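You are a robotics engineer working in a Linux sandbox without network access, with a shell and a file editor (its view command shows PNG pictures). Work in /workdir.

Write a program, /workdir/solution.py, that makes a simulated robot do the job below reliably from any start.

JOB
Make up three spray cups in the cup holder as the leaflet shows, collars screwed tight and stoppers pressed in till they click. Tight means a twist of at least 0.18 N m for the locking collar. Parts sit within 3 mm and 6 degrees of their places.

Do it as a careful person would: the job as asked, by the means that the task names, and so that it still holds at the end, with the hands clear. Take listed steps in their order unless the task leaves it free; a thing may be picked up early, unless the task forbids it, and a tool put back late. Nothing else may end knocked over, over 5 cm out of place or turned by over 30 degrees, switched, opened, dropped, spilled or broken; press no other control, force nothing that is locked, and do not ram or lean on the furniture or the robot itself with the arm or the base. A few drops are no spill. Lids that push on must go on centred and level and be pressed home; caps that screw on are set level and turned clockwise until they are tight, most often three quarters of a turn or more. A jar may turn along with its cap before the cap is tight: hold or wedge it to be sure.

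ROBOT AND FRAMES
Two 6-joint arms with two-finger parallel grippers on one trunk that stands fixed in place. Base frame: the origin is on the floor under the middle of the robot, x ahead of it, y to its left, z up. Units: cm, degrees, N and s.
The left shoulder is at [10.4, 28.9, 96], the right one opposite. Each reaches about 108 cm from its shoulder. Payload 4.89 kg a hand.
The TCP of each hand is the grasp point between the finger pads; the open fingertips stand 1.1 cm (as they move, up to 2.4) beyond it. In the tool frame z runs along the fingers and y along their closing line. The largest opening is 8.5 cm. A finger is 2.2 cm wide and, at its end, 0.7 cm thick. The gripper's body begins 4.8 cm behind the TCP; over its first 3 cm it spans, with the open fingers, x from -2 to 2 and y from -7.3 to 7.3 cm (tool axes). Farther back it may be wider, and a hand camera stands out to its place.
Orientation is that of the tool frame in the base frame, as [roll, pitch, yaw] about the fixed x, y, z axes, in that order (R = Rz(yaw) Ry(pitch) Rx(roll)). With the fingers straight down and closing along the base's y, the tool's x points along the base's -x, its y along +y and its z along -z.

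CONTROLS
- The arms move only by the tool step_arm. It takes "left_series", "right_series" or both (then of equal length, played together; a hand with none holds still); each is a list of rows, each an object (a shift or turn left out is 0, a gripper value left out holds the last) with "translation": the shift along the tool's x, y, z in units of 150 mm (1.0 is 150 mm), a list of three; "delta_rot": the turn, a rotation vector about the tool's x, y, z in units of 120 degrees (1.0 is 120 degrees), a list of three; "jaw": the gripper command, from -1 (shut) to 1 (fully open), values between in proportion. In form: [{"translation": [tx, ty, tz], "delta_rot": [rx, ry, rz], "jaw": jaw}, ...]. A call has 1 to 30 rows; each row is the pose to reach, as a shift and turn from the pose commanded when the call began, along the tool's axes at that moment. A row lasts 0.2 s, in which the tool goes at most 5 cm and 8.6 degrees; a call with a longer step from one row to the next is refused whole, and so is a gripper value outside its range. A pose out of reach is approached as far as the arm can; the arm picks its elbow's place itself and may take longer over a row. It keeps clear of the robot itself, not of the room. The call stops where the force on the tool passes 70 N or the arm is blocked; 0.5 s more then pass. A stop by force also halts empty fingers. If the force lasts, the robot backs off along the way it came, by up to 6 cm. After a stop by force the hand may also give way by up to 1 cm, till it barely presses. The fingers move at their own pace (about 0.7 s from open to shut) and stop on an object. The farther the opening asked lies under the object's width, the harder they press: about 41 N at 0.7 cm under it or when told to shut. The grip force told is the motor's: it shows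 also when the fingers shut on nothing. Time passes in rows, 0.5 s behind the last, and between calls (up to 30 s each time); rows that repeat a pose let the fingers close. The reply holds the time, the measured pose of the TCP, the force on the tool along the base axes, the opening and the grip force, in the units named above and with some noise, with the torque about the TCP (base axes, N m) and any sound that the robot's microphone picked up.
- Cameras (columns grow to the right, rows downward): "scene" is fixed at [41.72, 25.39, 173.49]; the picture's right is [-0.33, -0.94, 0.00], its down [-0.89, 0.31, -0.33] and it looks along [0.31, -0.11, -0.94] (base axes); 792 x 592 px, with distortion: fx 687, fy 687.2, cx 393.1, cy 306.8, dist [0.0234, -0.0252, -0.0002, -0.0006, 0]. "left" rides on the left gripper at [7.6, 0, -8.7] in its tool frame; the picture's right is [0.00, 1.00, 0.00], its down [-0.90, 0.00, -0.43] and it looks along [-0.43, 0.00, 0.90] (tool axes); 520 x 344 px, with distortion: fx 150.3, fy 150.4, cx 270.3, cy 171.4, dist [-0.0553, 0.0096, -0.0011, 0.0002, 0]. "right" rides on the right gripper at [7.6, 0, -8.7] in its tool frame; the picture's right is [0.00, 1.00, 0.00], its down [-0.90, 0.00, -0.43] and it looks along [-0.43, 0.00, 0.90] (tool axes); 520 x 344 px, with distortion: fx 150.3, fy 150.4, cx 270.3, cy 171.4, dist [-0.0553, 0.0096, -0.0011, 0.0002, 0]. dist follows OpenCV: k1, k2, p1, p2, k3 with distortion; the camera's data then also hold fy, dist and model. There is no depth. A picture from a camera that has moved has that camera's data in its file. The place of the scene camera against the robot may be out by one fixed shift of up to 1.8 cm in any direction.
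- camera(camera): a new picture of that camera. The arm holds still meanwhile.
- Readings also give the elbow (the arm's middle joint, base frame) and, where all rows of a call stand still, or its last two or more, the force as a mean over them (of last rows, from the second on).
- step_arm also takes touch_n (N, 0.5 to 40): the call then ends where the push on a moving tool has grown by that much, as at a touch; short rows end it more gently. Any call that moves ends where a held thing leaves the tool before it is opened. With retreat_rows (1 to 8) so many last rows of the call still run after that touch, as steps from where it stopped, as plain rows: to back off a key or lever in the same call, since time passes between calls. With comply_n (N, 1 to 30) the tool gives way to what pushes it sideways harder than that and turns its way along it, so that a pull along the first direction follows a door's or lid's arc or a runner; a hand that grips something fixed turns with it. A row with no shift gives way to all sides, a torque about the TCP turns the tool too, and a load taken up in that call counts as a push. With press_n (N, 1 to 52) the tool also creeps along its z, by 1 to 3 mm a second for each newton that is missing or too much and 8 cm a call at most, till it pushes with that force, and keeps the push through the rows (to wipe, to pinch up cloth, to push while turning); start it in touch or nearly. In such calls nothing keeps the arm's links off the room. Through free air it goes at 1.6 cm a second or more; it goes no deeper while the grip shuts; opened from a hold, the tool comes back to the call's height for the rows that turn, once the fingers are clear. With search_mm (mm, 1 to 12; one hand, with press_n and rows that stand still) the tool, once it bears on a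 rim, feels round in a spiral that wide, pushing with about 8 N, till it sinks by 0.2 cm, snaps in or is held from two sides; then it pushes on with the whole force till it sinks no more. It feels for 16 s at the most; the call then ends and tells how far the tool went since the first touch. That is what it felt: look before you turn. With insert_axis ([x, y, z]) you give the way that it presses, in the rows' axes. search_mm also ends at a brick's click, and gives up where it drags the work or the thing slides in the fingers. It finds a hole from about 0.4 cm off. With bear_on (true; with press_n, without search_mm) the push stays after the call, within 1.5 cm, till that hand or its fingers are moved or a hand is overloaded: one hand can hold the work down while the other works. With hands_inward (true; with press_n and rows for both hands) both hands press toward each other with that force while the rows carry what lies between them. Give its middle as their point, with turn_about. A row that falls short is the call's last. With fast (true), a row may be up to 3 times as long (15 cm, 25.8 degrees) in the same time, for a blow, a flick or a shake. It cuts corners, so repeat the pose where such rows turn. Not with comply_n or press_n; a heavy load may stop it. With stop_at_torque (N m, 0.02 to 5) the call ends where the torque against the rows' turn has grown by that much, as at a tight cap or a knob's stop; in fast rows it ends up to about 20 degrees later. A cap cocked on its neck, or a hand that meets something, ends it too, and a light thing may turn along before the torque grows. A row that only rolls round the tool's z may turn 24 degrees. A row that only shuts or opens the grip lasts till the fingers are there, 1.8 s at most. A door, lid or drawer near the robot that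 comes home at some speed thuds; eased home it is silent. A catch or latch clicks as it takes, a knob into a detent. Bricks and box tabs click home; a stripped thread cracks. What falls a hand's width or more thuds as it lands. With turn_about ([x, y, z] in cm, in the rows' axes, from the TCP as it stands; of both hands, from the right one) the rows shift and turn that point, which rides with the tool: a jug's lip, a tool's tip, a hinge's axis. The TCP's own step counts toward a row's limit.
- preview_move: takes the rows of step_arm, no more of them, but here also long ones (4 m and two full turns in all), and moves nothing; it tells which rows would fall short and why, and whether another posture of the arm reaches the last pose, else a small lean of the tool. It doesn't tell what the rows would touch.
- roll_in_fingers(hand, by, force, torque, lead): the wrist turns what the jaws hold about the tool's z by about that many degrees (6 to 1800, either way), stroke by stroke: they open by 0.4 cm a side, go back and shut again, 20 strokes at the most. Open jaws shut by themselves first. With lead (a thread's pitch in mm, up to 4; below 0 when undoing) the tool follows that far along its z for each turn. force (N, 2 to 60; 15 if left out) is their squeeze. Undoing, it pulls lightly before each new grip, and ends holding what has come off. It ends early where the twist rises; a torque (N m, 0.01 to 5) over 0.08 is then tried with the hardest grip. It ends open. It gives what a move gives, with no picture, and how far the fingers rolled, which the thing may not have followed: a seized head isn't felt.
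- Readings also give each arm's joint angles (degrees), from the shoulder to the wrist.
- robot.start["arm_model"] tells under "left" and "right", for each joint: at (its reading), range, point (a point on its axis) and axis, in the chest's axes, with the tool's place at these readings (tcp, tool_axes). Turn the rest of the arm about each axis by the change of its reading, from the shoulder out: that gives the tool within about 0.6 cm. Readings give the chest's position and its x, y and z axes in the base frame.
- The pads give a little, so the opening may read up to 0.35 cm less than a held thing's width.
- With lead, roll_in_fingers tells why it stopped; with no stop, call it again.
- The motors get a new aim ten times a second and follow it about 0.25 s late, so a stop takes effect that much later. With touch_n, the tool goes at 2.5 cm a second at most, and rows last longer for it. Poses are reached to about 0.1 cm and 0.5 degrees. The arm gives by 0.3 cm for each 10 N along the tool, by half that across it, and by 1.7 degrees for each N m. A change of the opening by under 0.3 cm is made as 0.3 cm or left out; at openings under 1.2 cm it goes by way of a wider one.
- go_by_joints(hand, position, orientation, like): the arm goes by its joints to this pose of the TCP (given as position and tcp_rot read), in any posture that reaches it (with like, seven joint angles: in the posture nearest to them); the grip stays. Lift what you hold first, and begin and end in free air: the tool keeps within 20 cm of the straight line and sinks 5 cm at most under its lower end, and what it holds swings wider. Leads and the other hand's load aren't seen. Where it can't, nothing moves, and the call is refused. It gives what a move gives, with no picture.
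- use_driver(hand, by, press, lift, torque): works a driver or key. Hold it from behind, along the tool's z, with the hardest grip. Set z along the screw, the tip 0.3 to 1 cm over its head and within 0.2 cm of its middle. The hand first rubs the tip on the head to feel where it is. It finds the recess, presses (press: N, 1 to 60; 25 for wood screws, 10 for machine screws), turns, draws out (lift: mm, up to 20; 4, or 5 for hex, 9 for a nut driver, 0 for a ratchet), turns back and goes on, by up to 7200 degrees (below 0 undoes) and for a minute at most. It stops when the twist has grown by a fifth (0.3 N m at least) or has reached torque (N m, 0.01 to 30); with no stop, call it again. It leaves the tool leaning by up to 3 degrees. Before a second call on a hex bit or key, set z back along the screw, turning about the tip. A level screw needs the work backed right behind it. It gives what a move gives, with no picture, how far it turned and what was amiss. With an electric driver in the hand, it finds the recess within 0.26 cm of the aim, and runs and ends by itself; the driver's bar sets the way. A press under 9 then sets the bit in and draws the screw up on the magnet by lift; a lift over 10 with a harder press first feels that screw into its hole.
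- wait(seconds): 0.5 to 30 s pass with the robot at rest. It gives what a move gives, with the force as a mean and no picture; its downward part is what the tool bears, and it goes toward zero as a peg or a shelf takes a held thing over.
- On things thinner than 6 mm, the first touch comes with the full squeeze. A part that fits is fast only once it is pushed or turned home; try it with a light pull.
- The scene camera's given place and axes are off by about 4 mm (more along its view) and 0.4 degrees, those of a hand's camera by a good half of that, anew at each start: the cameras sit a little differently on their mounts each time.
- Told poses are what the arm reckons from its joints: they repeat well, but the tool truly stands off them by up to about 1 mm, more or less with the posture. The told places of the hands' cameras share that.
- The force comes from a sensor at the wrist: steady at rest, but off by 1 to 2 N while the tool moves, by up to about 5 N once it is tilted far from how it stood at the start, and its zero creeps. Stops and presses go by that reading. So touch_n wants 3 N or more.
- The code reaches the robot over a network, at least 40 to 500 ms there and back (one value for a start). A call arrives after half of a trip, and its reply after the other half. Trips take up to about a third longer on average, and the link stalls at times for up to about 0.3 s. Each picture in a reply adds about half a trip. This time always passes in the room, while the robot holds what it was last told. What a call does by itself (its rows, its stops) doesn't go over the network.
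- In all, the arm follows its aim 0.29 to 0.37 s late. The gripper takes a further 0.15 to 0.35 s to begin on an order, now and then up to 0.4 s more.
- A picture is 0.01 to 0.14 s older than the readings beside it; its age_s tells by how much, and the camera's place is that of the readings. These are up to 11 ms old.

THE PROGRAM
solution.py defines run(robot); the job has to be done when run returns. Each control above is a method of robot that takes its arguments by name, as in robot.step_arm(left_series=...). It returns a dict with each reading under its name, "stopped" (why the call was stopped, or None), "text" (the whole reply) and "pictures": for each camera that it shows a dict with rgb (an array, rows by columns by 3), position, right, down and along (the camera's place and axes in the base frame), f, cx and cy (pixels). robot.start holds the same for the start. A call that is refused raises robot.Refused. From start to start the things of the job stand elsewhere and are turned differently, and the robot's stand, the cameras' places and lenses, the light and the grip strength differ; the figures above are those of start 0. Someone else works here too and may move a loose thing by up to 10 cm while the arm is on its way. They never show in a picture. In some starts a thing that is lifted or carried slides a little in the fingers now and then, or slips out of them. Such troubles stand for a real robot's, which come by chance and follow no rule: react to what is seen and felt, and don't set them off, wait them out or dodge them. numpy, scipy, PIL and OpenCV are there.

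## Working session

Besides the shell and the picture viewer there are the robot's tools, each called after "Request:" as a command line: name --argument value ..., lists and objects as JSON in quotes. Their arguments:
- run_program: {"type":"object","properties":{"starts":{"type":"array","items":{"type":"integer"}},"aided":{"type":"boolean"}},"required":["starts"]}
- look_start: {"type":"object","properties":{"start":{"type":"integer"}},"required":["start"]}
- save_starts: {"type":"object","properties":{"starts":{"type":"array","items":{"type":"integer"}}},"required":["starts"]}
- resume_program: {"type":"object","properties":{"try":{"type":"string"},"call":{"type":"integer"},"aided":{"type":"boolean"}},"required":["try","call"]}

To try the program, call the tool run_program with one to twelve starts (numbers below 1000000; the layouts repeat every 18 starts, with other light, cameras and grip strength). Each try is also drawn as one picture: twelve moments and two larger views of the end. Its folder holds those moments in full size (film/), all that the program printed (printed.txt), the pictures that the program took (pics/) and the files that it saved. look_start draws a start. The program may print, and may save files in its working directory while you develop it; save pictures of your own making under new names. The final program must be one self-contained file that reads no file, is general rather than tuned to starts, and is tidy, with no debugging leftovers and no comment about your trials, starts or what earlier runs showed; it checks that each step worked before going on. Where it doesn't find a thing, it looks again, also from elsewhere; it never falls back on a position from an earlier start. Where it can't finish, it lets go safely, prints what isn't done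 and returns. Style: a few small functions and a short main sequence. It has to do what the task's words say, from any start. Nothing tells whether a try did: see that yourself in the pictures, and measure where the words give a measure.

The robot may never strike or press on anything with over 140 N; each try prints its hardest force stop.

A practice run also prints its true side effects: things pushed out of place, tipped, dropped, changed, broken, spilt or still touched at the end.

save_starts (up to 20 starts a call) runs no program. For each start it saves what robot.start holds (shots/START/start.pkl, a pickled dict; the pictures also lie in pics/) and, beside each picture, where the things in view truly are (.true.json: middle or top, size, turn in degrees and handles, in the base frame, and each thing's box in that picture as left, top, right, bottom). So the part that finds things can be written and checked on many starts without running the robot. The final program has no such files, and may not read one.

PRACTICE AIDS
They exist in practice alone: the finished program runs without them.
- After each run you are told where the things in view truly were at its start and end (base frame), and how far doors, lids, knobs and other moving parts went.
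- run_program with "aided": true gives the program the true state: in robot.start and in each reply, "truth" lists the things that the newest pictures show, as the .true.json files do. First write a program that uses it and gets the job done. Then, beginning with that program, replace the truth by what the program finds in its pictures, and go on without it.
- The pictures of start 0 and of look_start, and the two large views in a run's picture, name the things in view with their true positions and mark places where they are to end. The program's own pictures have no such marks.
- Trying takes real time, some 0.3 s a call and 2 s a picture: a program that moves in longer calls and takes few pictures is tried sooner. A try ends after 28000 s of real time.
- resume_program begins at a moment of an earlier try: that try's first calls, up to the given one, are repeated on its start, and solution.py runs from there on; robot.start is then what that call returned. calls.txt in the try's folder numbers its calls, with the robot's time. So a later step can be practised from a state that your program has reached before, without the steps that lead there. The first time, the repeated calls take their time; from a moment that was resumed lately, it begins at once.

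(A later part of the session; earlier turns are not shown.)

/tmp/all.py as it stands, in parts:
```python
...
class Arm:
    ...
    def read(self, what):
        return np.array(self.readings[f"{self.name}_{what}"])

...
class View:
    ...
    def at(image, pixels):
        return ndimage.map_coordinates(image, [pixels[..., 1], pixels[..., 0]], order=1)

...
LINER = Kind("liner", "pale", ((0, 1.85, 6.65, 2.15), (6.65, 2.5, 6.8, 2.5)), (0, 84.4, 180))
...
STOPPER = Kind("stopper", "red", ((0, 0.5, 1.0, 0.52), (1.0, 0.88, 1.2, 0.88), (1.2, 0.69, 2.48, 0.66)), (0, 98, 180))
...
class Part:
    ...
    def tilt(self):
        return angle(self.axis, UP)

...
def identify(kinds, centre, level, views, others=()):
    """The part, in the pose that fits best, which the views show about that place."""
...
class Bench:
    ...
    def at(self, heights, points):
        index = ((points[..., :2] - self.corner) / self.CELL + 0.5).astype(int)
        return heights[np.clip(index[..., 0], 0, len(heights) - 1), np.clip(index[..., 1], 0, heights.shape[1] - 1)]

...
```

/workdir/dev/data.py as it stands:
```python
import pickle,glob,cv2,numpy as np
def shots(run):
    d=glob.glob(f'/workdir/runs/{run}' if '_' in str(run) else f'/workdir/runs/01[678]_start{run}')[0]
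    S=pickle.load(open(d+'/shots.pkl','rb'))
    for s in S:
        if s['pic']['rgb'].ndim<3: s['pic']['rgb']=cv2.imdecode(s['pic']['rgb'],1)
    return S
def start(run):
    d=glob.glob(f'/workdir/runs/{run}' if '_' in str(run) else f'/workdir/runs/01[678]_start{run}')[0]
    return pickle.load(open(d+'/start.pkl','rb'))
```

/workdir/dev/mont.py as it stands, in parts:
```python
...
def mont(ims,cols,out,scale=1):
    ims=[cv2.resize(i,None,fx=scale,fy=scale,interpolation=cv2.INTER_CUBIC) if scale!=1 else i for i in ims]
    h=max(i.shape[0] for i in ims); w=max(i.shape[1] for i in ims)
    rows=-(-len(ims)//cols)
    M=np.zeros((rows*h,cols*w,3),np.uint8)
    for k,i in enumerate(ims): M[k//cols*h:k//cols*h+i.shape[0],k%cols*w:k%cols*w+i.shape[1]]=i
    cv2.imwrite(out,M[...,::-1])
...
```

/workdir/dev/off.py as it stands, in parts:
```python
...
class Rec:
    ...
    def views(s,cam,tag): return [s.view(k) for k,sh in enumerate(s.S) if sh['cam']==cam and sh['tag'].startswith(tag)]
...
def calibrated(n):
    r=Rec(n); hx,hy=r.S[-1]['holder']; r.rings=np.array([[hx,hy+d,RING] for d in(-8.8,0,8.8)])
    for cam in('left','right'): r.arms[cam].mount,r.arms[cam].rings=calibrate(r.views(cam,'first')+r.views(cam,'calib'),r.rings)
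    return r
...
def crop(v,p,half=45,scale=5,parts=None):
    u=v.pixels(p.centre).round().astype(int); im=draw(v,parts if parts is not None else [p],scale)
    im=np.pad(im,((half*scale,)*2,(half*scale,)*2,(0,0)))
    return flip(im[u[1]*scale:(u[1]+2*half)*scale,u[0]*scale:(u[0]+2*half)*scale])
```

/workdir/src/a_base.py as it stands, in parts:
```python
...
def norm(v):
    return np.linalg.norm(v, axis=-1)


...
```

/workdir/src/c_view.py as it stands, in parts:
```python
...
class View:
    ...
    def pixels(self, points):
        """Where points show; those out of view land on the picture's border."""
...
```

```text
      rej liner [99.35 -1.18 76.03] 0.26 0.59
      rej cup [106.28  -0.22  75.95] 0.21 0.58
      rej cup [80.67  8.67 75.46] 0.27 0.55
      rej liner [103.57  -5.68  78.49] 0.21 0.4
    BAD cup [97.74 22.66 75.93] 84 0.41 | cup liner [85.8, 26.6, 78.6] 0 [('c', 84, np.float64(0.41)), ('c', 107, np.float64(0.28)), ('c', 163, np.float64(0.22)), ('l', 89, np.float64(0.38)), ('l', 83, np.float64(0.31)), ('l', 157, np.float64(0.21))]
    BAD cup [97.28 14.79 76.3 ] 79 0.33 | cup liner [85.8, 26.6, 78.6] 0 [('c', 79, np.float64(0.33)), ('c', 100, np.float64(0.3)), ('c', 79, np.float64(0.33)), ('l', 81, np.float64(0.29)), ('l', 84, np.float64(0.3)), ('l', 60, np.float64(0.29))]
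    BAD cup [101.88  22.5   83.63] 106 0.3 | cup liner [85.8, 26.6, 78.6] 0 [('c', 106, np.float64(0.3)), ('c', 132, np.float64(0.27)), ('c', 144, np.float64(0.19)), ('l', 82, np.float64(0.19)), ('l', 124, np.float64(0.2)), ('l', 110, np.float64(0.18))]
    BAD liner [74.86 45.03 78.92] 3 0.69 | outer cup [74.8, 45.2, 78.8] 0 [('c', 1, np.float64(0.65)), ('c', 175, np.float64(0.41)), ('c', 65, np.float64(0.21)), ('l', 3, np.float64(0.69)), ('l', 171, np.float64(0.31)), ('l', 70, np.float64(0.2))]
    BAD liner [113.8   23.41  77.39] 176 0.42 | cup liner [85.8, 26.6, 78.6] 0 [('c', 100, np.float64(0.34)), ('c', 92, np.float64(0.33)), ('c', 80, np.float64(0.32)), ('l', 176, np.float64(0.42)), ('l', 82, np.float64(0.41)), ('l', 100, np.float64(0.37))]
    BAD cup [103.22 -12.67  79.95] 86 0.32 | spout stopper [88.0, -8.7, 76.1] 99 [('c', 61, np.float64(0.24)), ('c', 117, np.float64(0.22)), ('c', 86, np.float64(0.32)), ('l', 72, np.float64(0.27)), ('l', 92, np.float64(0.23)), ('l', 67, np.float64(0.21))]
    BAD cup [96.63 -1.24 76.17] 96 0.33 | spout stopper [88.0, -8.7, 76.1] 99 [('c', 96, np.float64(0.33)), ('c', 48, np.float64(0.27)), ('c', 26, np.float64(0.26)), ('l', 90, np.float64(0.29)), ('l', 86, np.float64(0.31)), ('l', 23, np.float64(0.22))]
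    BAD cup [ 96.31 -11.84  76.07] 95 0.5 | spout stopper [88.0, -8.7, 76.1] 99 [('c', 95, np.float64(0.5)), ('c', 114, np.float64(0.37)), ('c', 87, np.float64(0.42)), ('l', 106, np.float64(0.31)), ('l', 94, np.float64(0.44)), ('l', 94, np.float64(0.45))]
    BAD cup [96.99  7.9  75.9 ] 77 0.45 | spout stopper [88.0, -8.7, 76.1] 99 [('c', 77, np.float64(0.45)), ('c', 77, np.float64(0.44)), ('c', 77, np.float64(0.44)), ('l', 72, np.float64(0.41)), ('l', 72, np.float64(0.41)), ('l', 73, np.float64(0.42))]
    BAD cup [107.86 -13.76  75.49] 72 0.46 | spout stopper [88.3, -19.5, 76.4] 0 [('c', 72, np.float64(0.46)), ('c', 108, np.float64(0.37)), ('c', 96, np.float64(0.42)), ('l', 85, np.float64(0.4)), ('l', 71, np.float64(0.4)), ('l', 111, np.float64(0.35))]
    BAD cup [115.58  -9.96  76.4 ] 86 0.34 | spout stopper [88.0, -8.7, 76.1] 99 [('c', 86, np.float64(0.34)), ('c', 91, np.float64(0.31)), ('c', 98, np.float64(0.31)), ('l', 95, np.float64(0.3)), ('l', 82, np.float64(0.25)), ('l', 86, np.float64(0.23))]
    BAD cup [82.14 -1.15 75.89] 93 0.37 | spout stopper [88.0, -8.7, 76.1] 99 [('c', 93, np.float64(0.37)), ('c', 94, np.float64(0.37)), ('c', 92, np.float64(0.33)), ('l', 91, np.float64(0.37)), ('l', 91, np.float64(0.3)), ('l', 80, np.float64(0.28))]
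    BAD stopper [87.98 -8.56 76.15] 78 0.71 | spout stopper [88.0, -8.7, 76.1] 99 [('s', 78, np.float64(0.71)), ('s', 108, np.float64(0.69)), ('s', 108, np.float64(0.69))]
    BAD stopper [ 88.27 -28.16  76.45] 10 0.74 | spout stopper [88.3, -28.3, 76.4] 0 [('s', 10, np.float64(0.74)), ('s', 165, np.float64(0.69)), ('s', 164, np.float64(0.69))]
    MISSED cup liner [83.2, 37.0, 78.6] 0
    MISSED cup liner [85.8, 26.6, 78.6] 0
    MISSED locking collar [81.3, -10.7, 76.0] 0
    MISSED locking collar [81.3, -19.5, 76.0] 0
    MISSED locking collar [79.4, -27.9, 76.0] 0
    times 0.1 0.9 13.7
19 holder [0.2, 0.2] front -23.0 wall 60.0 leaf -0.1 12.7 [-3.6  4.8] boards [([69.6, -19.5], [24.8, 21.4], 0), ([68.9, 36.9], [16.8, 24.0], 90)]
      rej cup [98.5  24.73 75.69] 0.17 1.0
      rej liner [103.81  20.92  72.41] 0.16 1.0
      rej liner [105.27  24.51  76.02] 0.17 0.98
      rej liner [97.13 26.46 74.44] 0.23 0.97
      rej cup [104.48  19.98  72.06] 0.12 0.91
      rej cup [70.86 10.53 75.26] 0.23 0.89
      rej cup [93.97 16.89 76.32] 0.2 0.78
      rej cup [93.11 20.75 77.56] 0.22 0.76
      rej cup [75.21 11.75 74.08] 0.25 0.7
      rej cup [ 96.43 -12.66  80.26] 0.26 0.97
      rej cup [70.68  5.03 75.4 ] 0.25 0.89
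      rej cup [70.67  9.39 75.42] 0.27 0.51
      rej liner [92.09 -0.85 77.53] 0.22 0.49
    BAD cup [86.21 23.38 75.69] 81 0.41 | cup liner [81.2, 34.0, 76.1] 84 [('c', 81, np.float64(0.41)), ('c', 19, np.float64(0.34)), ('c', 59, np.float64(0.32)), ('l', 60, np.float64(0.34)), ('l', 84, np.float64(0.36)), ('l', 16, np.float64(0.28))]
    BAD cup [86.78 15.75 75.62] 85 0.41 | cup liner [81.2, 34.0, 76.1] 84 [('c', 97, np.float64(0.33)), ('c', 85, np.float64(0.41)), ('c', 96, np.float64(0.32)), ('l', 88, np.float64(0.37)), ('l', 88, np.float64(0.37)), ('l', 151, np.float64(0.24))]
    BAD cup [81.41 33.95 75.95] 82 0.65 | cup liner [81.2, 34.0, 76.1] 84 [('c', 82, np.float64(0.65)), ('c', 82, np.float64(0.65)), ('c', 105, np.float64(0.47)), ('l', 85, np.float64(0.62)), ('l', 85, np.float64(0.62)), ('l', 105, np.float64(0.43))]
    BAD cup [92.14 26.08 79.99] 31 0.32 | cup liner [81.2, 34.0, 76.1] 84 [('c', 31, np.float64(0.32)), ('c', 31, np.float64(0.32)), ('c', 63, np.float64(0.22)), ('l', 65, np.float64(0.23)), ('l', 26, np.float64(0.23)), ('l', 163, np.float64(0.19))]
    BAD cup [88.08 -0.88 75.78] 87 0.34 | spout stopper [77.7, -15.3, 76.1] 99 [('c', 87, np.float64(0.34)), ('c', 91, np.float64(0.32)), ('c', 88, np.float64(0.18)), ('l', 86, np.float64(0.27)), ('l', 49, np.float64(0.25)), ('l', 14, np.float64(0.17))]
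    BAD cup [ 88.68 -10.96  76.04] 94 0.49 | spout stopper [77.7, -15.3, 76.1] 99 [('c', 100, np.float64(0.41)), ('c', 100, np.float64(0.41)), ('c', 94, np.float64(0.49)), ('l', 88, np.float64(0.36)), ('l', 92, np.float64(0.44)), ('l', 92, np.float64(0.44))]
    BAD cup [ 96.43 -12.55  79.68] 124 0.39 | spout stopper [77.7, -15.3, 76.1] 99 [('c', 128, np.float64(0.35)), ('c', 54, np.float64(0.32)), ('c', 124, np.float64(0.39)), ('l', 135, np.float64(0.36)), ('l', 35, np.float64(0.28)), ('l', 123, np.float64(0.31))]
    BAD liner [87.12  5.77 75.59] 83 0.37 | locking collar [71.3, -10.7, 76.0] 0 [('c', 77, np.float64(0.35)), ('c', 105, np.float64(0.29)), ('c', 77, np.float64(0.35)), ('l', 83, np.float64(0.37)), ('l', 78, np.float64(0.32)), ('l', 59, np.float64(0.34))]
    BAD cup [72.16 -1.31 75.99] 96 0.35 | locking collar [71.3, -10.7, 76.0] 0 [('c', 96, np.float64(0.35)), ('c', 11, np.float64(0.28)), ('c', 76, np.float64(0.33)), ('l', 89, np.float64(0.33)), ('l', 11, np.float64(0.24)), ('l', 86, np.float64(0.27))]
    BAD cup [75.2   5.41 73.72] 81 0.33 | locking collar [71.3, -10.7, 76.0] 0 [('c', 81, np.float64(0.33)), ('c', 97, np.float64(0.27)), ('c', 81, np.float64(0.32)), ('l', 94, np.float64(0.25)), ('l', 106, np.float64(0.21)), ('l', 77, np.float64(0.23))]
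    BAD liner [95.62  4.53 77.21] 28 0.33 | spout stopper [77.7, -15.3, 76.1] 99 [('c', 65, np.float64(0.24)), ('c', 31, np.float64(0.29)), ('c', 144, np.float64(0.26)), ('l', 28, np.float64(0.33)), ('l', 75, np.float64(0.29)), ('l', 143, np.float64(0.26))]
    BAD liner [104.67  -8.72  78.65] 168 0.37 | spout stopper [77.7, -15.3, 76.1] 99 [('c', 164, np.float64(0.34)), ('c', 13, np.float64(0.32)), ('c', 69, np.float64(0.31)), ('l', 168, np.float64(0.37)), ('l', 10, np.float64(0.27)), ('l', 83, np.float64(0.25))]
    BAD cup [89.5   2.27 75.4 ] 130 0.34 | spout stopper [77.7, -15.3, 76.1] 99 [('c', 56, np.float64(0.14)), ('c', 130, np.float64(0.34)), ('c', 105, np.float64(0.26)), ('l', 57, np.float64(0.14)), ('l', 81, np.float64(0.24)), ('l', 140, np.float64(0.2))]
    BAD stopper [ 77.49 -15.4   76.1 ] 108 0.68 | spout stopper [77.7, -15.3, 76.1] 99 [('s', 117, np.float64(0.65)), ('s', 108, np.float64(0.68)), ('s', 122, np.float64(0.64))]
    BAD stopper [ 85.61 -30.58  74.99] 63 0.7 | spout stopper [85.8, -30.5, 74.9] 99 [('s', 63, np.float64(0.7)), ('s', 120, np.float64(0.69)), ('s', 119, np.float64(0.67))]
    MISSED outer cup [64.7, 37.0, 78.8] 0
    MISSED cup liner [60.8, 21.7, 77.4] 0
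    times 0.1 0.9 14.2
20 holder [0.1, 0.1] front -22.5 wall 60.0 leaf -0.01 10.5 [-5.8  2.8] boards [([64.9, -24.5], [24.6, 21.2], 0), ([66.0, 30.3], [16.6, 24.5], 88)]
      rej cup [87.21 18.57 81.09] 0.18 1.0
      rej cup [98.76 16.51 76.5 ] 0.14 1.0
      rej liner [80.05  8.49 75.52] 0.27 0.96
      rej liner [86.02 14.59 81.35] 0.2 0.92
      rej liner [86.62 17.63 77.67] 0.2 0.9
      rej cup [65.74  6.18 75.02] 0.21 0.89
      rej cup [70.18  6.46 73.92] 0.24 0.7
      rej cup [86.1  17.92 74.74] 0.29 0.7
      rej liner [86.44 17.36 81.71] 0.14 0.64
      rej cup [ 84.15 -11.76  82.35] 0.2 1.0
      rej cup [ 91.98 -19.57  74.84] 0.29 1.0
      rej liner [ 98.13 -12.58  76.75] 0.08 1.0
      rej cup [80.39 -4.75 75.76] 0.3 1.0
      rej liner [ 97.92 -18.89  76.77] 0.16 1.0
      rej cup [86.32 -5.08 79.72] 0.12 0.98
      rej cup [80.23 -9.64 75.66] 0.3 0.98
      rej liner [101.04 -12.94  76.36] 0.1 0.98
      rej cup [ 80.13 -15.49  75.83] 0.3 0.97
      rej cup [ 84.3  -18.31  82.3 ] 0.28 0.94
      rej cup [65.87 -0.55 75.37] 0.26 0.89
      rej cup [ 84.01 -11.78  82.55] 0.2 0.87
      rej liner [ 89.15 -10.78  77.34] 0.12 0.78
      rej cup [ 86.09 -19.98  82.69] 0.3 0.78
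      rej liner [100.64 -18.31  76.84] 0.24 0.77
    BAD cup [80.32 16.49 75.64] 88 0.39 | cup liner [71.2, 24.5, 78.6] 0 [('c', 17, np.float64(0.26)), ('c', 88, np.float64(0.39)), ('c', 73, np.float64(0.32)), ('l', 87, np.float64(0.33)), ('l', 56, np.float64(0.29)), ('l', 9, np.float64(0.25))]
    BAD cup [ 80.22 -18.17  75.72] 91 0.41 | spout stopper [73.3, -15.7, 76.4] 0 [('c', 87, np.float64(0.38)), ('c', 91, np.float64(0.41)), ('c', 69, np.float64(0.36)), ('l', 90, np.float64(0.38)), ('l', 77, np.float64(0.3)), ('l', 86, np.float64(0.33))]
    BAD stopper [ 74.13 -39.48  75.14] 75 0.73 | spout stopper [74.2, -39.4, 74.9] 99 [('s', 75, np.float64(0.73)), ('s', 75, np.float64(0.73)), ('s', 106, np.float64(0.72))]
    times 0.1 0.7 13.5
21 holder [0.1, 0.1] front -22.5 wall 60.0 leaf 0.1 12.11 [0.  0.2] boards [([64.8, -24.5], [24.8, 21.4], 0), ([66.2, 32.0], [24.0, 16.8], 6)]
      rej cup [88.39 23.77 83.3 ] 0.23 1.0
      rej cup [83.17 15.66 75.61] 0.28 1.0
      rej liner [99.42 19.92 76.63] 0.1 1.0
      rej liner [94.12 15.07 75.64] 0.18 1.0
      rej cup [97.61 27.25 75.44] 0.15 0.99
      rej cup [89.27  4.79 75.17] 0.22 0.94
      rej liner [90.77  9.48 76.1 ] 0.14 0.92
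      rej cup [65.81  5.64 74.98] 0.21 0.89
      rej liner [101.22  12.87  76.66] 0.18 0.87
      rej liner [90.02 22.09 82.21] 0.18 0.86
      rej liner [86.66 -3.   78.09] 0.18 1.0
      rej cup [84.83 -7.89 81.91] 0.22 0.97
      rej cup [89.45  2.79 77.78] 0.14 0.92
      rej cup [65.78 -0.1  75.41] 0.27 0.89
      rej cup [87.89  2.08 77.63] 0.16 0.77
      rej cup [70.23  1.2  74.01] 0.25 0.71
      rej cup [88.77 -4.08 77.45] 0.21 0.58
      rej liner [94.93  4.7  76.17] 0.0 0.57
      rej liner [84.45 -9.23 81.67] 0.24 0.52
      rej cup [65.77  3.17 75.39] 0.28 0.47
    BAD cup [84.15 24.15 75.71] 84 0.4 | cup liner [71.7, 24.9, 78.6] 0 [('c', 84, np.float64(0.4)), ('c', 22, np.float64(0.39)), ('c', 55, np.float64(0.38)), ('l', 55, np.float64(0.38)), ('l', 175, np.float64(0.29)), ('l', 83, np.float64(0.35))]
    BAD cup [82.85 12.92 75.6 ] 87 0.31 | cup liner [71.7, 24.9, 78.6] 0 [('c', 89, np.float64(0.3)), ('c', 89, np.float64(0.3)), ('c', 87, np.float64(0.31)), ('l', 85, np.float64(0.27)), ('l', 83, np.float64(0.24)), ('l', 85, np.float64(0.25))]
    BAD liner [81.87  6.5  75.46] 89 0.34 | cup liner [71.7, 24.9, 78.6] 0 [('c', 88, np.float64(0.34)), ('c', 93, np.float64(0.32)), ('c', 87, np.float64(0.31)), ('l', 92, np.float64(0.29)), ('l', 89, np.float64(0.34)), ('l', 92, np.float64(0.27))]
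    BAD cup [90.42 25.88 81.28] 41 0.32 | cup liner [71.7, 24.9, 78.6] 0 [('c', 41, np.float64(0.32)), ('c', 120, np.float64(0.21)), ('c', 151, np.float64(0.18)), ('l', 37, np.float64(0.26)), ('l', 88, np.float64(0.14)), ('l', 125, np.float64(0.09))]
    BAD cup [ 88.02 -12.7   75.08] 87 0.32 | spout stopper [73.3, -15.7, 76.4] 0 [('c', 96, np.float64(0.27)), ('c', 83, np.float64(0.26)), ('c', 87, np.float64(0.32)), ('l', 86, np.float64(0.29)), ('l', 98, np.float64(0.28)), ('l', 94, np.float64(0.23))]
    BAD cup [81.9   2.88 75.56] 96 0.34 | spout stopper [73.3, -15.7, 76.4] 0 [('c', 82, np.float64(0.34)), ('c', 99, np.float64(0.32)), ('c', 96, np.float64(0.34)), ('l', 81, np.float64(0.32)), ('l', 104, np.float64(0.28)), ('l', 20, np.float64(0.22))]
    BAD cup [ 80.15 -10.44  75.64] 91 0.47 | spout stopper [73.3, -15.7, 76.4] 0 [('c', 91, np.float64(0.47)), ('c', 91, np.float64(0.47)), ('c', 84, np.float64(0.44)), ('l', 85, np.float64(0.43)), ('l', 85, np.float64(0.43)), ('l', 98, np.float64(0.32))]
    BAD cup [ 92.72 -13.38  76.71] 146 0.5 | spout stopper [73.3, -15.7, 76.4] 0 [('c', 41, np.float64(0.47)), ('c', 146, np.float64(0.5)), ('c', 81, np.float64(0.45)), ('l', 149, np.float64(0.47)), ('l', 42, np.float64(0.47)), ('l', 81, np.float64(0.41))]
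    BAD cup [81.13 -2.54 75.53] 92 0.46 | spout stopper [73.3, -15.7, 76.4] 0 [('c', 92, np.float64(0.46)), ('c', 86, np.float64(0.43)), ('c', 85, np.float64(0.42)), ('l', 85, np.float64(0.44)), ('l', 84, np.float64(0.43)), ('l', 88, np.float64(0.37))]
    BAD cup [67.32 -6.46 75.92] 91 0.38 | locking collar [68.0, -16.9, 76.0] 0 [('c', 11, np.float64(0.34)), ('c', 88, np.float64(0.38)), ('c', 91, np.float64(0.38)), ('l', 85, np.float64(0.36)), ('l', 90, np.float64(0.32)), ('l', 93, np.float64(0.33))]
    BAD stopper [ 78.16 -32.14  75.03] 117 0.73 | spout stopper [78.2, -32.0, 74.9] 99 [('s', 117, np.float64(0.72)), ('s', 117, np.float64(0.73)), ('s', 116, np.float64(0.67))]
    MISSED outer cup [62.1, 32.4, 78.8] 0
    MISSED cup liner [70.4, 31.5, 78.6] 0
    MISSED outer cup [60.8, 21.9, 78.8] 0
    MISSED cup liner [71.7, 24.9, 78.6] 0
    times 0.1 0.8 14.4
22 holder [0.2, 0.2] front -22.5 wall 60.0 leaf 0.02 12.14 [-15.    2.6] boards [([70.0, -29.5], [21.2, 24.9], 89), ([68.9, 27.0], [16.6, 23.6], 90)]
< truncated lines 138-379 >
... 110, np.float64(0.76)), ('s', 67, np.float64(0.69))]
    BAD stopper [ 83.55 -43.15  75.49] 150 0.91 | spout stopper [83.6, -43.1, 75.2] 180 [('s', 150, np.float64(0.91)), ('s', 150, np.float64(0.91)), ('s', 154, np.float64(0.9))]
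    times 0.1 0.8 10.7
29 holder [0.2, 0.2] front -22.5 wall 60.0 leaf 0.03 12.82 [-5.4  2.6] boards [([69.7, -29.4], [25.4, 21.6], 1), ([69.0, 27.1], [16.8, 23.6], 90)]
      rej cup [96.74 11.66 76.34] 0.26 1.0
      rej cup [102.63  12.71  77.38] 0.25 0.99
      rej liner [99.42 13.13 74.42] 0.29 0.9
      rej cup [70.91  0.13 75.17] 0.21 0.89
      rej cup [93.7   9.   81.47] 0.21 0.83
      rej cup [99.84 12.81 75.  ] 0.29 0.82
      rej cup [75.35  1.28 73.9 ] 0.25 0.71
      rej cup [ 91.24 -17.79  81.52] 0.19 1.0
      rej cup [ 97.04 -25.41  75.87] 0.28 1.0
      rej liner [ 92.99 -14.81  78.05] 0.17 1.0
      rej cup [103.8  -21.68  78.67] 0.09 1.0
      rej liner [88.37 -9.27 75.56] 0.28 1.0
      rej cup [103.7  -25.88  77.63] 0.21 1.0
      rej cup [ 86.78 -16.14  75.57] 0.26 0.99
      rej liner [ 93.7  -12.92  77.54] 0.21 0.98
      rej cup [ 91.42 -23.72  80.82] 0.29 0.92
      rej cup [70.76 -5.25 75.17] 0.21 0.89
      rej liner [106.47 -16.8   77.78] 0.06 0.88
      rej liner [104.33 -10.83  76.82] 0.04 0.86
      rej liner [ 91.8  -25.57  79.42] 0.24 0.82
      rej cup [ 91.86 -14.83  80.6 ] 0.21 0.8
    BAD cup [87.9  11.75 75.75] 85 0.41 | cup liner [82.1, 20.3, 76.1] 84 [('c', 85, np.float64(0.41)), ('c', 28, np.float64(0.26)), ('c', 95, np.float64(0.23)), ('l', 86, np.float64(0.37)), ('l', 97, np.float64(0.33)), ('l', 160, np.float64(0.22))]
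    BAD cup [88.23  2.6  77.36] 65 0.31 | cup liner [82.1, 20.3, 76.1] 84 [('c', 75, np.float64(0.3)), ('c', 65, np.float64(0.31)), ('c', 105, np.float64(0.27)), ('l', 82, np.float64(0.29)), ('l', 61, np.float64(0.29)), ('l', 111, np.float64(0.22))]
    BAD cup [82.38 20.33 75.79] 81 0.68 | cup liner [82.1, 20.3, 76.1] 84 [('c', 81, np.float64(0.68)), ('c', 162, np.float64(0.54)), ('c', 104, np.float64(0.51)), ('l', 83, np.float64(0.58)), ('l', 105, np.float64(0.47)), ('l', 37, np.float64(0.42))]
    BAD liner [93.39 13.27 75.19] 79 0.38 | cup liner [82.1, 20.3, 76.1] 84 [('c', 28, np.float64(0.32)), ('c', 104, np.float64(0.23)), ('c', 95, np.float64(0.34)), ('l', 79, np.float64(0.38)), ('l', 87, np.float64(0.28)), ('l', 24, np.float64(0.31))]
    BAD cup [ 86.24 -23.16  76.01] 100 0.38 | spout stopper [78.3, -20.7, 76.4] 0 [('c', 93, np.float64(0.37)), ('c', 90, np.float64(0.38)), ('c', 100, np.float64(0.38)), ('l', 92, np.float64(0.32)), ('l', 87, np.float64(0.35)), ('l', 87, np.float64(0.35))]
    BAD cup [89.17 -4.86 74.63] 118 0.31 | spout stopper [78.3, -20.7, 76.4] 0 [('c', 118, np.float64(0.31)), ('c', 48, np.float64(0.24)), ('c', 97, np.float64(0.28)), ('l', 135, np.float64(0.24)), ('l', 45, np.float64(0.21)), ('l', 98, np.float64(0.23))]
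    BAD stopper [ 76.36 -39.82  76.22] 81 0.67 | spout stopper [76.6, -39.7, 76.1] 99 [('s', 81, np.float64(0.67)), ('s', 104, np.float64(0.61)), ('s', 43, np.float64(0.59))]
    BAD stopper [ 76.83 -31.63  76.24] 82 0.66 | spout stopper [77.0, -31.5, 76.1] 99 [('s', 82, np.float64(0.66)), ('s', 105, np.float64(0.62)), ('s', 105, np.float64(0.62))]
    times 0.1 0.7 13.8
30 holder [0.3, 0.1] front -23.0 wall 60.5 leaf 0.04 13.34 [-2.8  6.6] boards [([79.8, -24.5], [21.6, 25.4], 90), ([78.9, 32.0], [17.0, 24.4], 90)]
      rej cup [104.72  21.96  83.5 ] 0.28 1.0
      rej cup [97.7  12.17 76.33] 0.24 1.0
      rej liner [116.71  13.98  76.62] 0.18 0.99
      rej liner [103.87  14.59  79.81] 0.27 0.95
      rej cup [80.69  5.97 74.98] 0.26 0.89
      rej cup [110.33  18.26  74.4 ] 0.29 0.87
      rej cup [117.41  13.54  76.45] 0.26 0.83
      rej cup [97.31 15.01 77.25] 0.26 0.74
      rej cup [97.38 19.81 77.52] 0.29 0.69
      rej cup [80.83 -0.32 75.26] 0.27 0.89
      rej cup [82.95  0.28 74.86] 0.26 0.71
      rej cup [80.83  3.87 75.23] 0.26 0.47
      rej liner [107.92 -15.34  77.61] 0.36 0.37
      rej cup [104.73  -6.39  75.95] 0.23 0.3
    BAD cup [99.66 22.09 75.82] 58 0.39 | cup liner [93.4, 31.4, 76.1] 84 [('c', 26, np.float64(0.33)), ('c', 73, np.float64(0.25)), ('c', 58, np.float64(0.39)), ('l', 87, np.float64(0.3)), ('l', 24, np.float64(0.25)), ('l', 95, np.float64(0.25))]
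    BAD liner [103.94  22.18  84.02] 65 0.32 | cup liner [93.4, 31.4, 76.1] 84 [('c', 97, np.float64(0.16)), ('c', 18, np.float64(0.16)), ('c', 83, np.float64(0.13)), ('l', 84, np.float64(0.22)), ('l', 65, np.float64(0.32)), ('l', 172, np.float64(0.19))]
    BAD cup [93.62 31.39 75.93] 83 0.65 | cup liner [93.4, 31.4, 76.1] 84 [('c', 83, np.float64(0.65)), ('c', 83, np.float64(0.65)), ('c', 106, np.float64(0.49)), ('l', 87, np.float64(0.57)), ('l', 105, np.float64(0.44)), ('l', 86, np.float64(0.57))]
    BAD cup [97.67  9.4  75.72] 79 0.3 | cup liner [86.6, 23.3, 78.6] 0 [('c', 79, np.float64(0.3)), ('c', 80, np.float64(0.3)), ('c', 102, np.float64(0.28)), ('l', 79, np.float64(0.26)), ('l', 79, np.float64(0.26)), ('l', 79, np.float64(0.26))]
    BAD cup [111.27  22.25  76.54] 49 0.46 | cup liner [93.4, 31.4, 76.1] 84 [('c', 150, np.float64(0.4)), ('c', 5, np.float64(0.42)), ('c', 49, np.float64(0.46)), ('l', 170, np.float64(0.38)), ('l', 9, np.float64(0.41)), ('l', 96, np.float64(0.39))]
    BAD liner [104.89 -15.21  77.84] 90 0.31 | spout stopper [93.5, -15.0, 74.9] 99 [('c', 92, np.float64(0.29)), ('c', 88, np.float64(0.3)), ('c', 74, np.float64(0.23)), ('l', 90, np.float64(0.31)), ('l', 75, np.float64(0.25)), ('l', 88, np.float64(0.27))]
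    BAD cup [97.31 -7.31 75.47] 96 0.36 | spout stopper [93.5, -15.0, 74.9] 99 [('c', 94, np.float64(0.36)), ('c', 92, np.float64(0.36)), ('c', 96, np.float64(0.36)), ('l', 74, np.float64(0.32)), ('l', 85, np.float64(0.24)), ('l', 32, np.float64(0.21))]
    BAD cup [ 96.67 -14.23  76.06] 93 0.47 | spout stopper [93.5, -15.0, 74.9] 99 [('c', 93, np.float64(0.47)), ('c', 56, np.float64(0.37)), ('c', 88, np.float64(0.39)), ('l', 94, np.float64(0.41)), ('l', 105, np.float64(0.32)), ('l', 20, np.float64(0.3))]
    BAD liner [109.07 -15.28  77.34] 100 0.38 | spout stopper [93.5, -15.0, 74.9] 99 [('c', 110, np.float64(0.34)), ('c', 91, np.float64(0.31)), ('c', 87, np.float64(0.12)), ('l', 100, np.float64(0.38)), ('l', 89, np.float64(0.34)), ('l', 120, np.float64(0.32))]
    BAD liner [98.34  3.78 76.71] 63 0.34 | spout stopper [93.5, -15.0, 74.9] 99 [('c', 102, np.float64(0.32)), ('c', 121, np.float64(0.32)), ('c', 122, np.float64(0.31)), ('l', 72, np.float64(0.3)), ('l', 81, np.float64(0.33)), ('l', 63, np.float64(0.34))]
    BAD cup [82.23 -6.27 75.78] 86 0.45 | locking collar [81.3, -15.7, 76.0] 0 [('c', 86, np.float64(0.45)), ('c', 10, np.float64(0.32)), ('c', 89, np.float64(0.35)), ('l', 91, np.float64(0.38)), ('l', 9, np.float64(0.28)), ('l', 95, np.float64(0.33))]
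    BAD stopper [ 93.8  -15.07  74.85] 66 0.76 | spout stopper [93.5, -15.0, 74.9] 99 [('s', 113, np.float64(0.76)), ('s', 66, np.float64(0.76)), ('s', 113, np.float64(0.76))]
    MISSED outer cup [71.7, 32.8, 78.8] 0
    MISSED outer cup [70.8, 23.9, 78.8] 0
    MISSED cup liner [86.6, 23.3, 78.6] 0
    times 0.1 0.7 12.5
31 holder [0.2, 0.3] front -22.5 wall 60.0 leaf -0.1 12.9 [-2.   3.8] boards [([64.8, -29.3], [25.4, 21.4], 0), ([63.9, 27.0], [16.8, 24.0], 90)]
      rej cup [86.93 13.69 81.46] 0.17 1.0
      rej cup [95.43 18.68 76.76] 0.17 1.0
      rej cup [79.05 17.77 77.93] 0.23 1.0
      rej cup [96.86 10.48 74.89] 0.12 1.0
      rej cup [81.59  8.34 75.46] 0.29 1.0
      rej cup [86.38 17.8  84.52] 0.27 0.99
      rej cup [89.27  5.69 76.13] 0.2 0.9
      rej cup [65.73  1.15 75.16] 0.25 0.89
      rej cup [99.69 14.36 76.33] 0.0 0.81
      rej cup [85.14 15.74 83.06] 0.19 0.78
      rej cup [100.55  20.62  79.34] 0.25 0.77
      rej liner [ 93.75 -14.9   76.67] 0.17 1.0
      rej cup [ 89.38 -15.76  81.  ] 0.18 1.0
      rej cup [65.94 -4.96 75.4 ] 0.23 0.88
      rej liner [101.25 -10.84  78.51] 0.08 0.73
      rej cup [70.42 -4.33 73.92] 0.2 0.73
      rej liner [89.04 -8.51 78.71] 0.21 0.69
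      rej cup [ 91.55 -15.09  77.05] 0.2 0.66
      rej liner [ 90.19 -12.09  78.98] 0.14 0.64
      rej liner [ 93.65 -15.14  76.52] 0.18 0.62
    BAD cup [81.45  9.95 75.4 ] 88 0.32 | cup liner [75.6, 18.3, 77.3] 59 [('c', 88, np.float64(0.32)), ('c', 37, np.float64(0.22)), ('c', 60, np.float64(0.23)), ('l', 51, np.float64(0.21)), ('l', 87, np.float64(0.24)), ('l', 27, np.float64(0.18))]
    BAD cup [82.39  0.63 75.1 ] 91 0.36 | cup liner [75.6, 18.3, 77.3] 59 [('c', 91, np.float64(0.36)), ('c', 85, np.float64(0.33)), ('c', 91, np.float64(0.36)), ('l', 87, np.float64(0.32)), ('l', 93, np.float64(0.3)), ('l', 74, np.float64(0.26))]
    BAD cup [ 89.9  -19.84  83.12] 53 0.33 | spout stopper [73.3, -20.7, 76.4] 0 [('c', 53, np.float64(0.33)), ('c', 125, np.float64(0.23)), ('c', 143, np.float64(0.31)), ('l', 99, np.float64(0.23)), ('l', 128, np.float64(0.24)), ('l', 23, np.float64(0.32))]
    BAD liner [83.43 -3.48 76.73] 58 0.33 | spout stopper [73.3, -20.7, 76.4] 0 [('c', 58, np.float64(0.3)), ('c', 123, np.float64(0.31)), ('c', 93, np.float64(0.3)), ('l', 58, np.float64(0.33)), ('l', 90, np.float64(0.29)), ('l', 84, np.float64(0.27))]
    BAD cup [102.38 -18.68  77.58] 85 0.44 | spout stopper [77.7, -32.6, 74.9] 99 [('c', 85, np.float64(0.44)), ('c', 101, np.float64(0.44)), ('c', 22, np.float64(0.42)), ('l', 93, np.float64(0.43)), ('l', 13, np.float64(0.4)), ('l', 115, np.float64(0.34))]
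    BAD cup [ 83.67 -16.2   76.29] 99 0.33 | spout stopper [73.3, -20.7, 76.4] 0 [('c', 102, np.float64(0.31)), ('c', 99, np.float64(0.33)), ('c', 102, np.float64(0.31)), ('l', 83, np.float64(0.26)), ('l', 81, np.float64(0.24)), ('l', 79, np.float64(0.25))]
    BAD liner [83.18 -8.7  75.48] 87 0.37 | spout stopper [73.3, -20.7, 76.4] 0 [('c', 92, np.float64(0.36)), ('c', 86, np.float64(0.37)), ('c', 171, np.float64(0.28)), ('l', 87, np.float64(0.37)), ('l', 95, np.float64(0.3)), ('l', 87, np.float64(0.21))]
    BAD cup [ 67.34 -11.45  75.75] 86 0.39 | locking collar [67.5, -19.6, 76.0] 0 [('c', 86, np.float64(0.39)), ('c', 92, np.float64(0.36)), ('c', 12, np.float64(0.31)), ('l', 85, np.float64(0.36)), ('l', 12, np.float64(0.28)), ('l', 92, np.float64(0.31))]
    BAD cup [ 98.32 -18.99  78.32] 67 0.49 | spout stopper [77.7, -32.6, 74.9] 99 [('c', 67, np.float64(0.49)), ('c', 162, np.float64(0.33)), ('c', 17, np.float64(0.36)), ('l', 113, np.float64(0.18)), ('l', 88, np.float64(0.27)), ('l', 81, np.float64(0.26))]
    BAD stopper [ 77.73 -32.89  74.96] 59 0.69 | spout stopper [77.7, -32.6, 74.9] 99 [('s', 111, np.float64(0.68)), ('s', 111, np.float64(0.68)), ('s', 59, np.float64(0.69))]
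    MISSED outer cup [58.7, 26.9, 78.8] 0
    MISSED cup liner [70.5, 26.8, 78.6] 0
    MISSED outer cup [56.5, 19.5, 78.8] 0
    times 0.1 0.9 14.2
32 holder [0.2, 0.2] front -22.5 wall 60.0 leaf -0.0 12.2 [-1.6  7. ] boards [([75.0, -29.2], [24.9, 21.5], 3), ([73.9, 26.7], [23.8, 16.6], 0)]
      rej liner [98.81 16.36 79.81] 0.28 1.0
      rej liner [107.52  18.35  79.02] 0.16 1.0
      rej cup [107.65   9.49  77.8 ] 0.19 1.0
      rej cup [91.96  7.17 75.86] 0.27 0.95
      rej cup [95.5  15.28 84.21] 0.25 0.9
      rej cup [75.8   0.84 74.69] 0.2 0.89
      rej cup [80.32  1.58 73.83] 0.22 0.74
      rej cup [ 97.83 -15.5   79.93] 0.17 1.0
      rej liner [101.83 -12.27  74.42] 0.24 0.99
      rej cup [75.66 -4.79 75.12] 0.23 0.9
      rej cup [ 99.55 -12.16  77.77] 0.2 0.87
      rej liner [103.19 -16.46  75.21] 0.2 0.81
      rej cup [80.15 -3.6  73.95] 0.23 0.66
      rej cup [ 98.43 -15.2   79.2 ] 0.21 0.66
      rej cup [ 97.99 -13.44  79.66] 0.26 0.6
      rej cup [75.63  0.53 75.07] 0.23 0.53
    BAD cup [92.02 15.69 75.84] 87 0.44 | cup liner [78.1, 18.9, 78.6] 0 [('c', 23, np.float64(0.42)), ('c', 87, np.float64(0.44)), ('c', 62, np.float64(0.43)), ('l', 83, np.float64(0.37)), ('l', 21, np.float64(0.33)), ('l', 97, np.float64(0.31))]
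    BAD cup [98.79 17.5  80.18] 34 0.38 | cup liner [78.1, 18.9, 78.6] 0 [('c', 34, np.float64(0.38)), ('c', 93, np.float64(0.18)), ('c', 64, np.float64(0.22)), ('l', 8, np.float64(0.21)), ('l', 74, np.float64(0.21)), ('l', 104, np.float64(0.2))]
    BAD cup [106.08  17.93  79.73] 22 0.3 | cup liner [78.1, 18.9, 78.6] 0 [('c', 73, np.float64(0.29)), ('c', 74, np.float64(0.29)), ('c', 22, np.float64(0.3)), ('l', 3, np.float64(0.27)), ('l', 164, np.float64(0.24)), ('l', 82, np.float64(0.25))]
    BAD cup [92.74  9.91 77.1 ] 64 0.32 | cup liner [78.1, 18.9, 78.6] 0 [('c', 64, np.float64(0.32)), ('c', 116, np.float64(0.28)), ('c', 51, np.float64(0.3)), ('l', 47, np.float64(0.28)), ('l', 94, np.float64(0.22)), ('l', 150, np.float64(0.17))]
    BAD cup [ 98.77 -20.75  80.91] 52 0.39 | spout stopper [82.2, -24.9, 76.1] 99 [('c', 89, np.float64(0.34)), ('c', 89, np.float64(0.35)), ('c', 52, np.float64(0.39)), ('l', 76, np.float64(0.26)), ('l', 92, np.float64(0.31)), ('l', 176, np.float64(0.32))]
    BAD cup [ 91.54 -14.28  76.05] 141 0.38 | spout stopper [82.2, -24.9, 76.1] 99 [('c', 97, np.float64(0.34)), ('c', 141, np.float64(0.38)), ('c', 87, np.float64(0.33)), ('l', 77, np.float64(0.27)), ('l', 95, np.float64(0.26)), ('l', 73, np.float64(0.37))]
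    BAD cup [91.88 -3.39 75.84] 80 0.4 | spout stopper [79.8, -22.2, 76.1] 99 [('c', 95, np.float64(0.37)), ('c', 81, np.float64(0.38)), ('c', 80, np.float64(0.4)), ('l', 80, np.float64(0.35)), ('l', 92, np.float64(0.34)), ('l', 94, np.float64(0.35))]
    BAD cup [ 91.6  -19.17  75.91] 94 0.52 | spout stopper [82.2, -24.9, 76.1] 99 [('c', 91, np.float64(0.52)), ('c', 94, np.float64(0.52)), ('c', 88, np.float64(0.46)), ('l', 89, np.float64(0.51)), ('l', 78, np.float64(0.45)), ('l', 98, np.float64(0.39))]
    BAD cup [91.89 -8.1  75.81] 82 0.49 | spout stopper [79.8, -22.2, 76.1] 99 [('c', 82, np.float64(0.49)), ('c', 95, np.float64(0.49)), ('c', 82, np.float64(0.49)), ('l', 82, np.float64(0.47)), ('l', 110, np.float64(0.42)), ('l', 101, np.float64(0.37))]
    BAD cup [ 77.1  -11.34  75.82] 90 0.38 | locking collar [75.4, -21.1, 76.0] 0 [('c', 90, np.float64(0.38)), ('c', 12, np.float64(0.31)), ('c', 165, np.float64(0.3)), ('l', 89, np.float64(0.35)), ('l', 12, np.float64(0.25)), ('l', 92, np.float64(0.28))]
    BAD liner [106.24 -20.61  76.23] 81 0.33 | spout stopper [82.2, -24.9, 76.1] 99 [('c', 88, np.float64(0.26)), ('c', 7, np.float64(0.07)), ('c', 178, np.float64(0.07)), ('l', 86, np.float64(0.33)), ('l', 81, np.float64(0.33)), ('l', 175, np.float64(0.13))]
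    BAD stopper [ 79.58 -22.31  76.23] 119 0.72 | spout stopper [79.8, -22.2, 76.1] 99 [('s', 119, np.float64(0.72)), ('s', 114, np.float64(0.67)), ('s', 119, np.float64(0.72))]
    BAD stopper [ 82.05 -25.02  76.18] 76 0.72 | spout stopper [82.2, -24.9, 76.1] 99 [('s', 76, np.float64(0.72)), ('s', 111, np.float64(0.7)), ('s', 111, np.float64(0.7))]
    MISSED cup liner [78.1, 27.0, 78.6] 0
    times 0.1 0.7 14.4
```

```bash
cd /workdir; sort /tmp/looks.txt | awk '{print}' > /dev/null; cat > /tmp/v.py <<'EOF'
exec(open('/workdir/dev/off.py').read())
ims=[]
for n,c in((26,[82.2,31.4,76.1]),(25,[78.7,43.4,76.1]),(31,[75.6,18.3,77.3]),(23,[73.7,25.9,76.1])):
    r=calibrated(n); vs=r.views('left','close')+r.views('left','survey'); vs.sort(key=lambda v:norm(v.position-c)+50*(v.at(v.clear,v.pixels(np.array([c])))[0]<.5))
    p=identify((LINER,),np.array(c),74,vs[:5]); print(p.centre,p.axis,p.tilt.round(),p.match.round(2))
    ims+=[crop(v,p,38) for v in vs[:2]]
for n,c in((24,[82.3,-21.3,76.1]),(30,[93.5,-15,74.9]),(19,[85.8,-30.5,74.9]),(28,[83.6,-43.1,75.2])):
    r=calibrated(n); vs=r.views('right','close')+r.views('right','survey'); vs.sort(key=lambda v:norm(v.position-c)+50*(v.at(v.clear,v.pixels(np.array([c])))[0]<.5))
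    p=identify((STOPPER,),np.array(c),74 if c[2]<76 else 75.2,vs[:2]); print(p.centre,p.axis,[(q.tilt.round().item(),q.match.round(2).item()) for q in identify.all],[norm(v.position-c).round() for v in vs[:2]])
    ims+=[crop(v,p,19,10) for v in vs[:1]]
mont(ims,4,'/workdir/pics/a.png')
EOF
python3 /tmp/v.py
```

```text
[82.35 31.42 76.03] [ 0.99 -0.01  0.11] 84.0 0.71
[78.65 43.37 76.16] [0.15 0.99 0.08] 86.0 0.8
[75.61 18.28 77.41] [ 0.81 -0.07  0.58] 54.0 0.52
[73.96 25.82 75.98] [0.99 0.08 0.1 ] 84.0 0.53
[ 82.33 -21.34  76.  ] [-0.4  -0.75 -0.53] [(122.0, 0.74), (99.0, 0.67), (122.0, 0.74)] [np.float64(20.0), np.float64(22.0)]
[ 94.17 -15.02  74.24] [-0.01 -0.03 -1.  ] [(178.0, 0.82), (111.0, 0.8), (4.0, 0.79)] [np.float64(21.0), np.float64(23.0)]
[ 85.72 -30.49  74.97] [ 0.59  0.71 -0.39] [(113.0, 0.7), (60.0, 0.7), (113.0, 0.7)] [np.float64(23.0), np.float64(30.0)]
[ 83.53 -43.16  75.44] [ 0.19 -0.12 -0.97] [(167.0, 0.9), (147.0, 0.84), (148.0, 0.86)] [np.float64(21.0), np.float64(24.0)]
```

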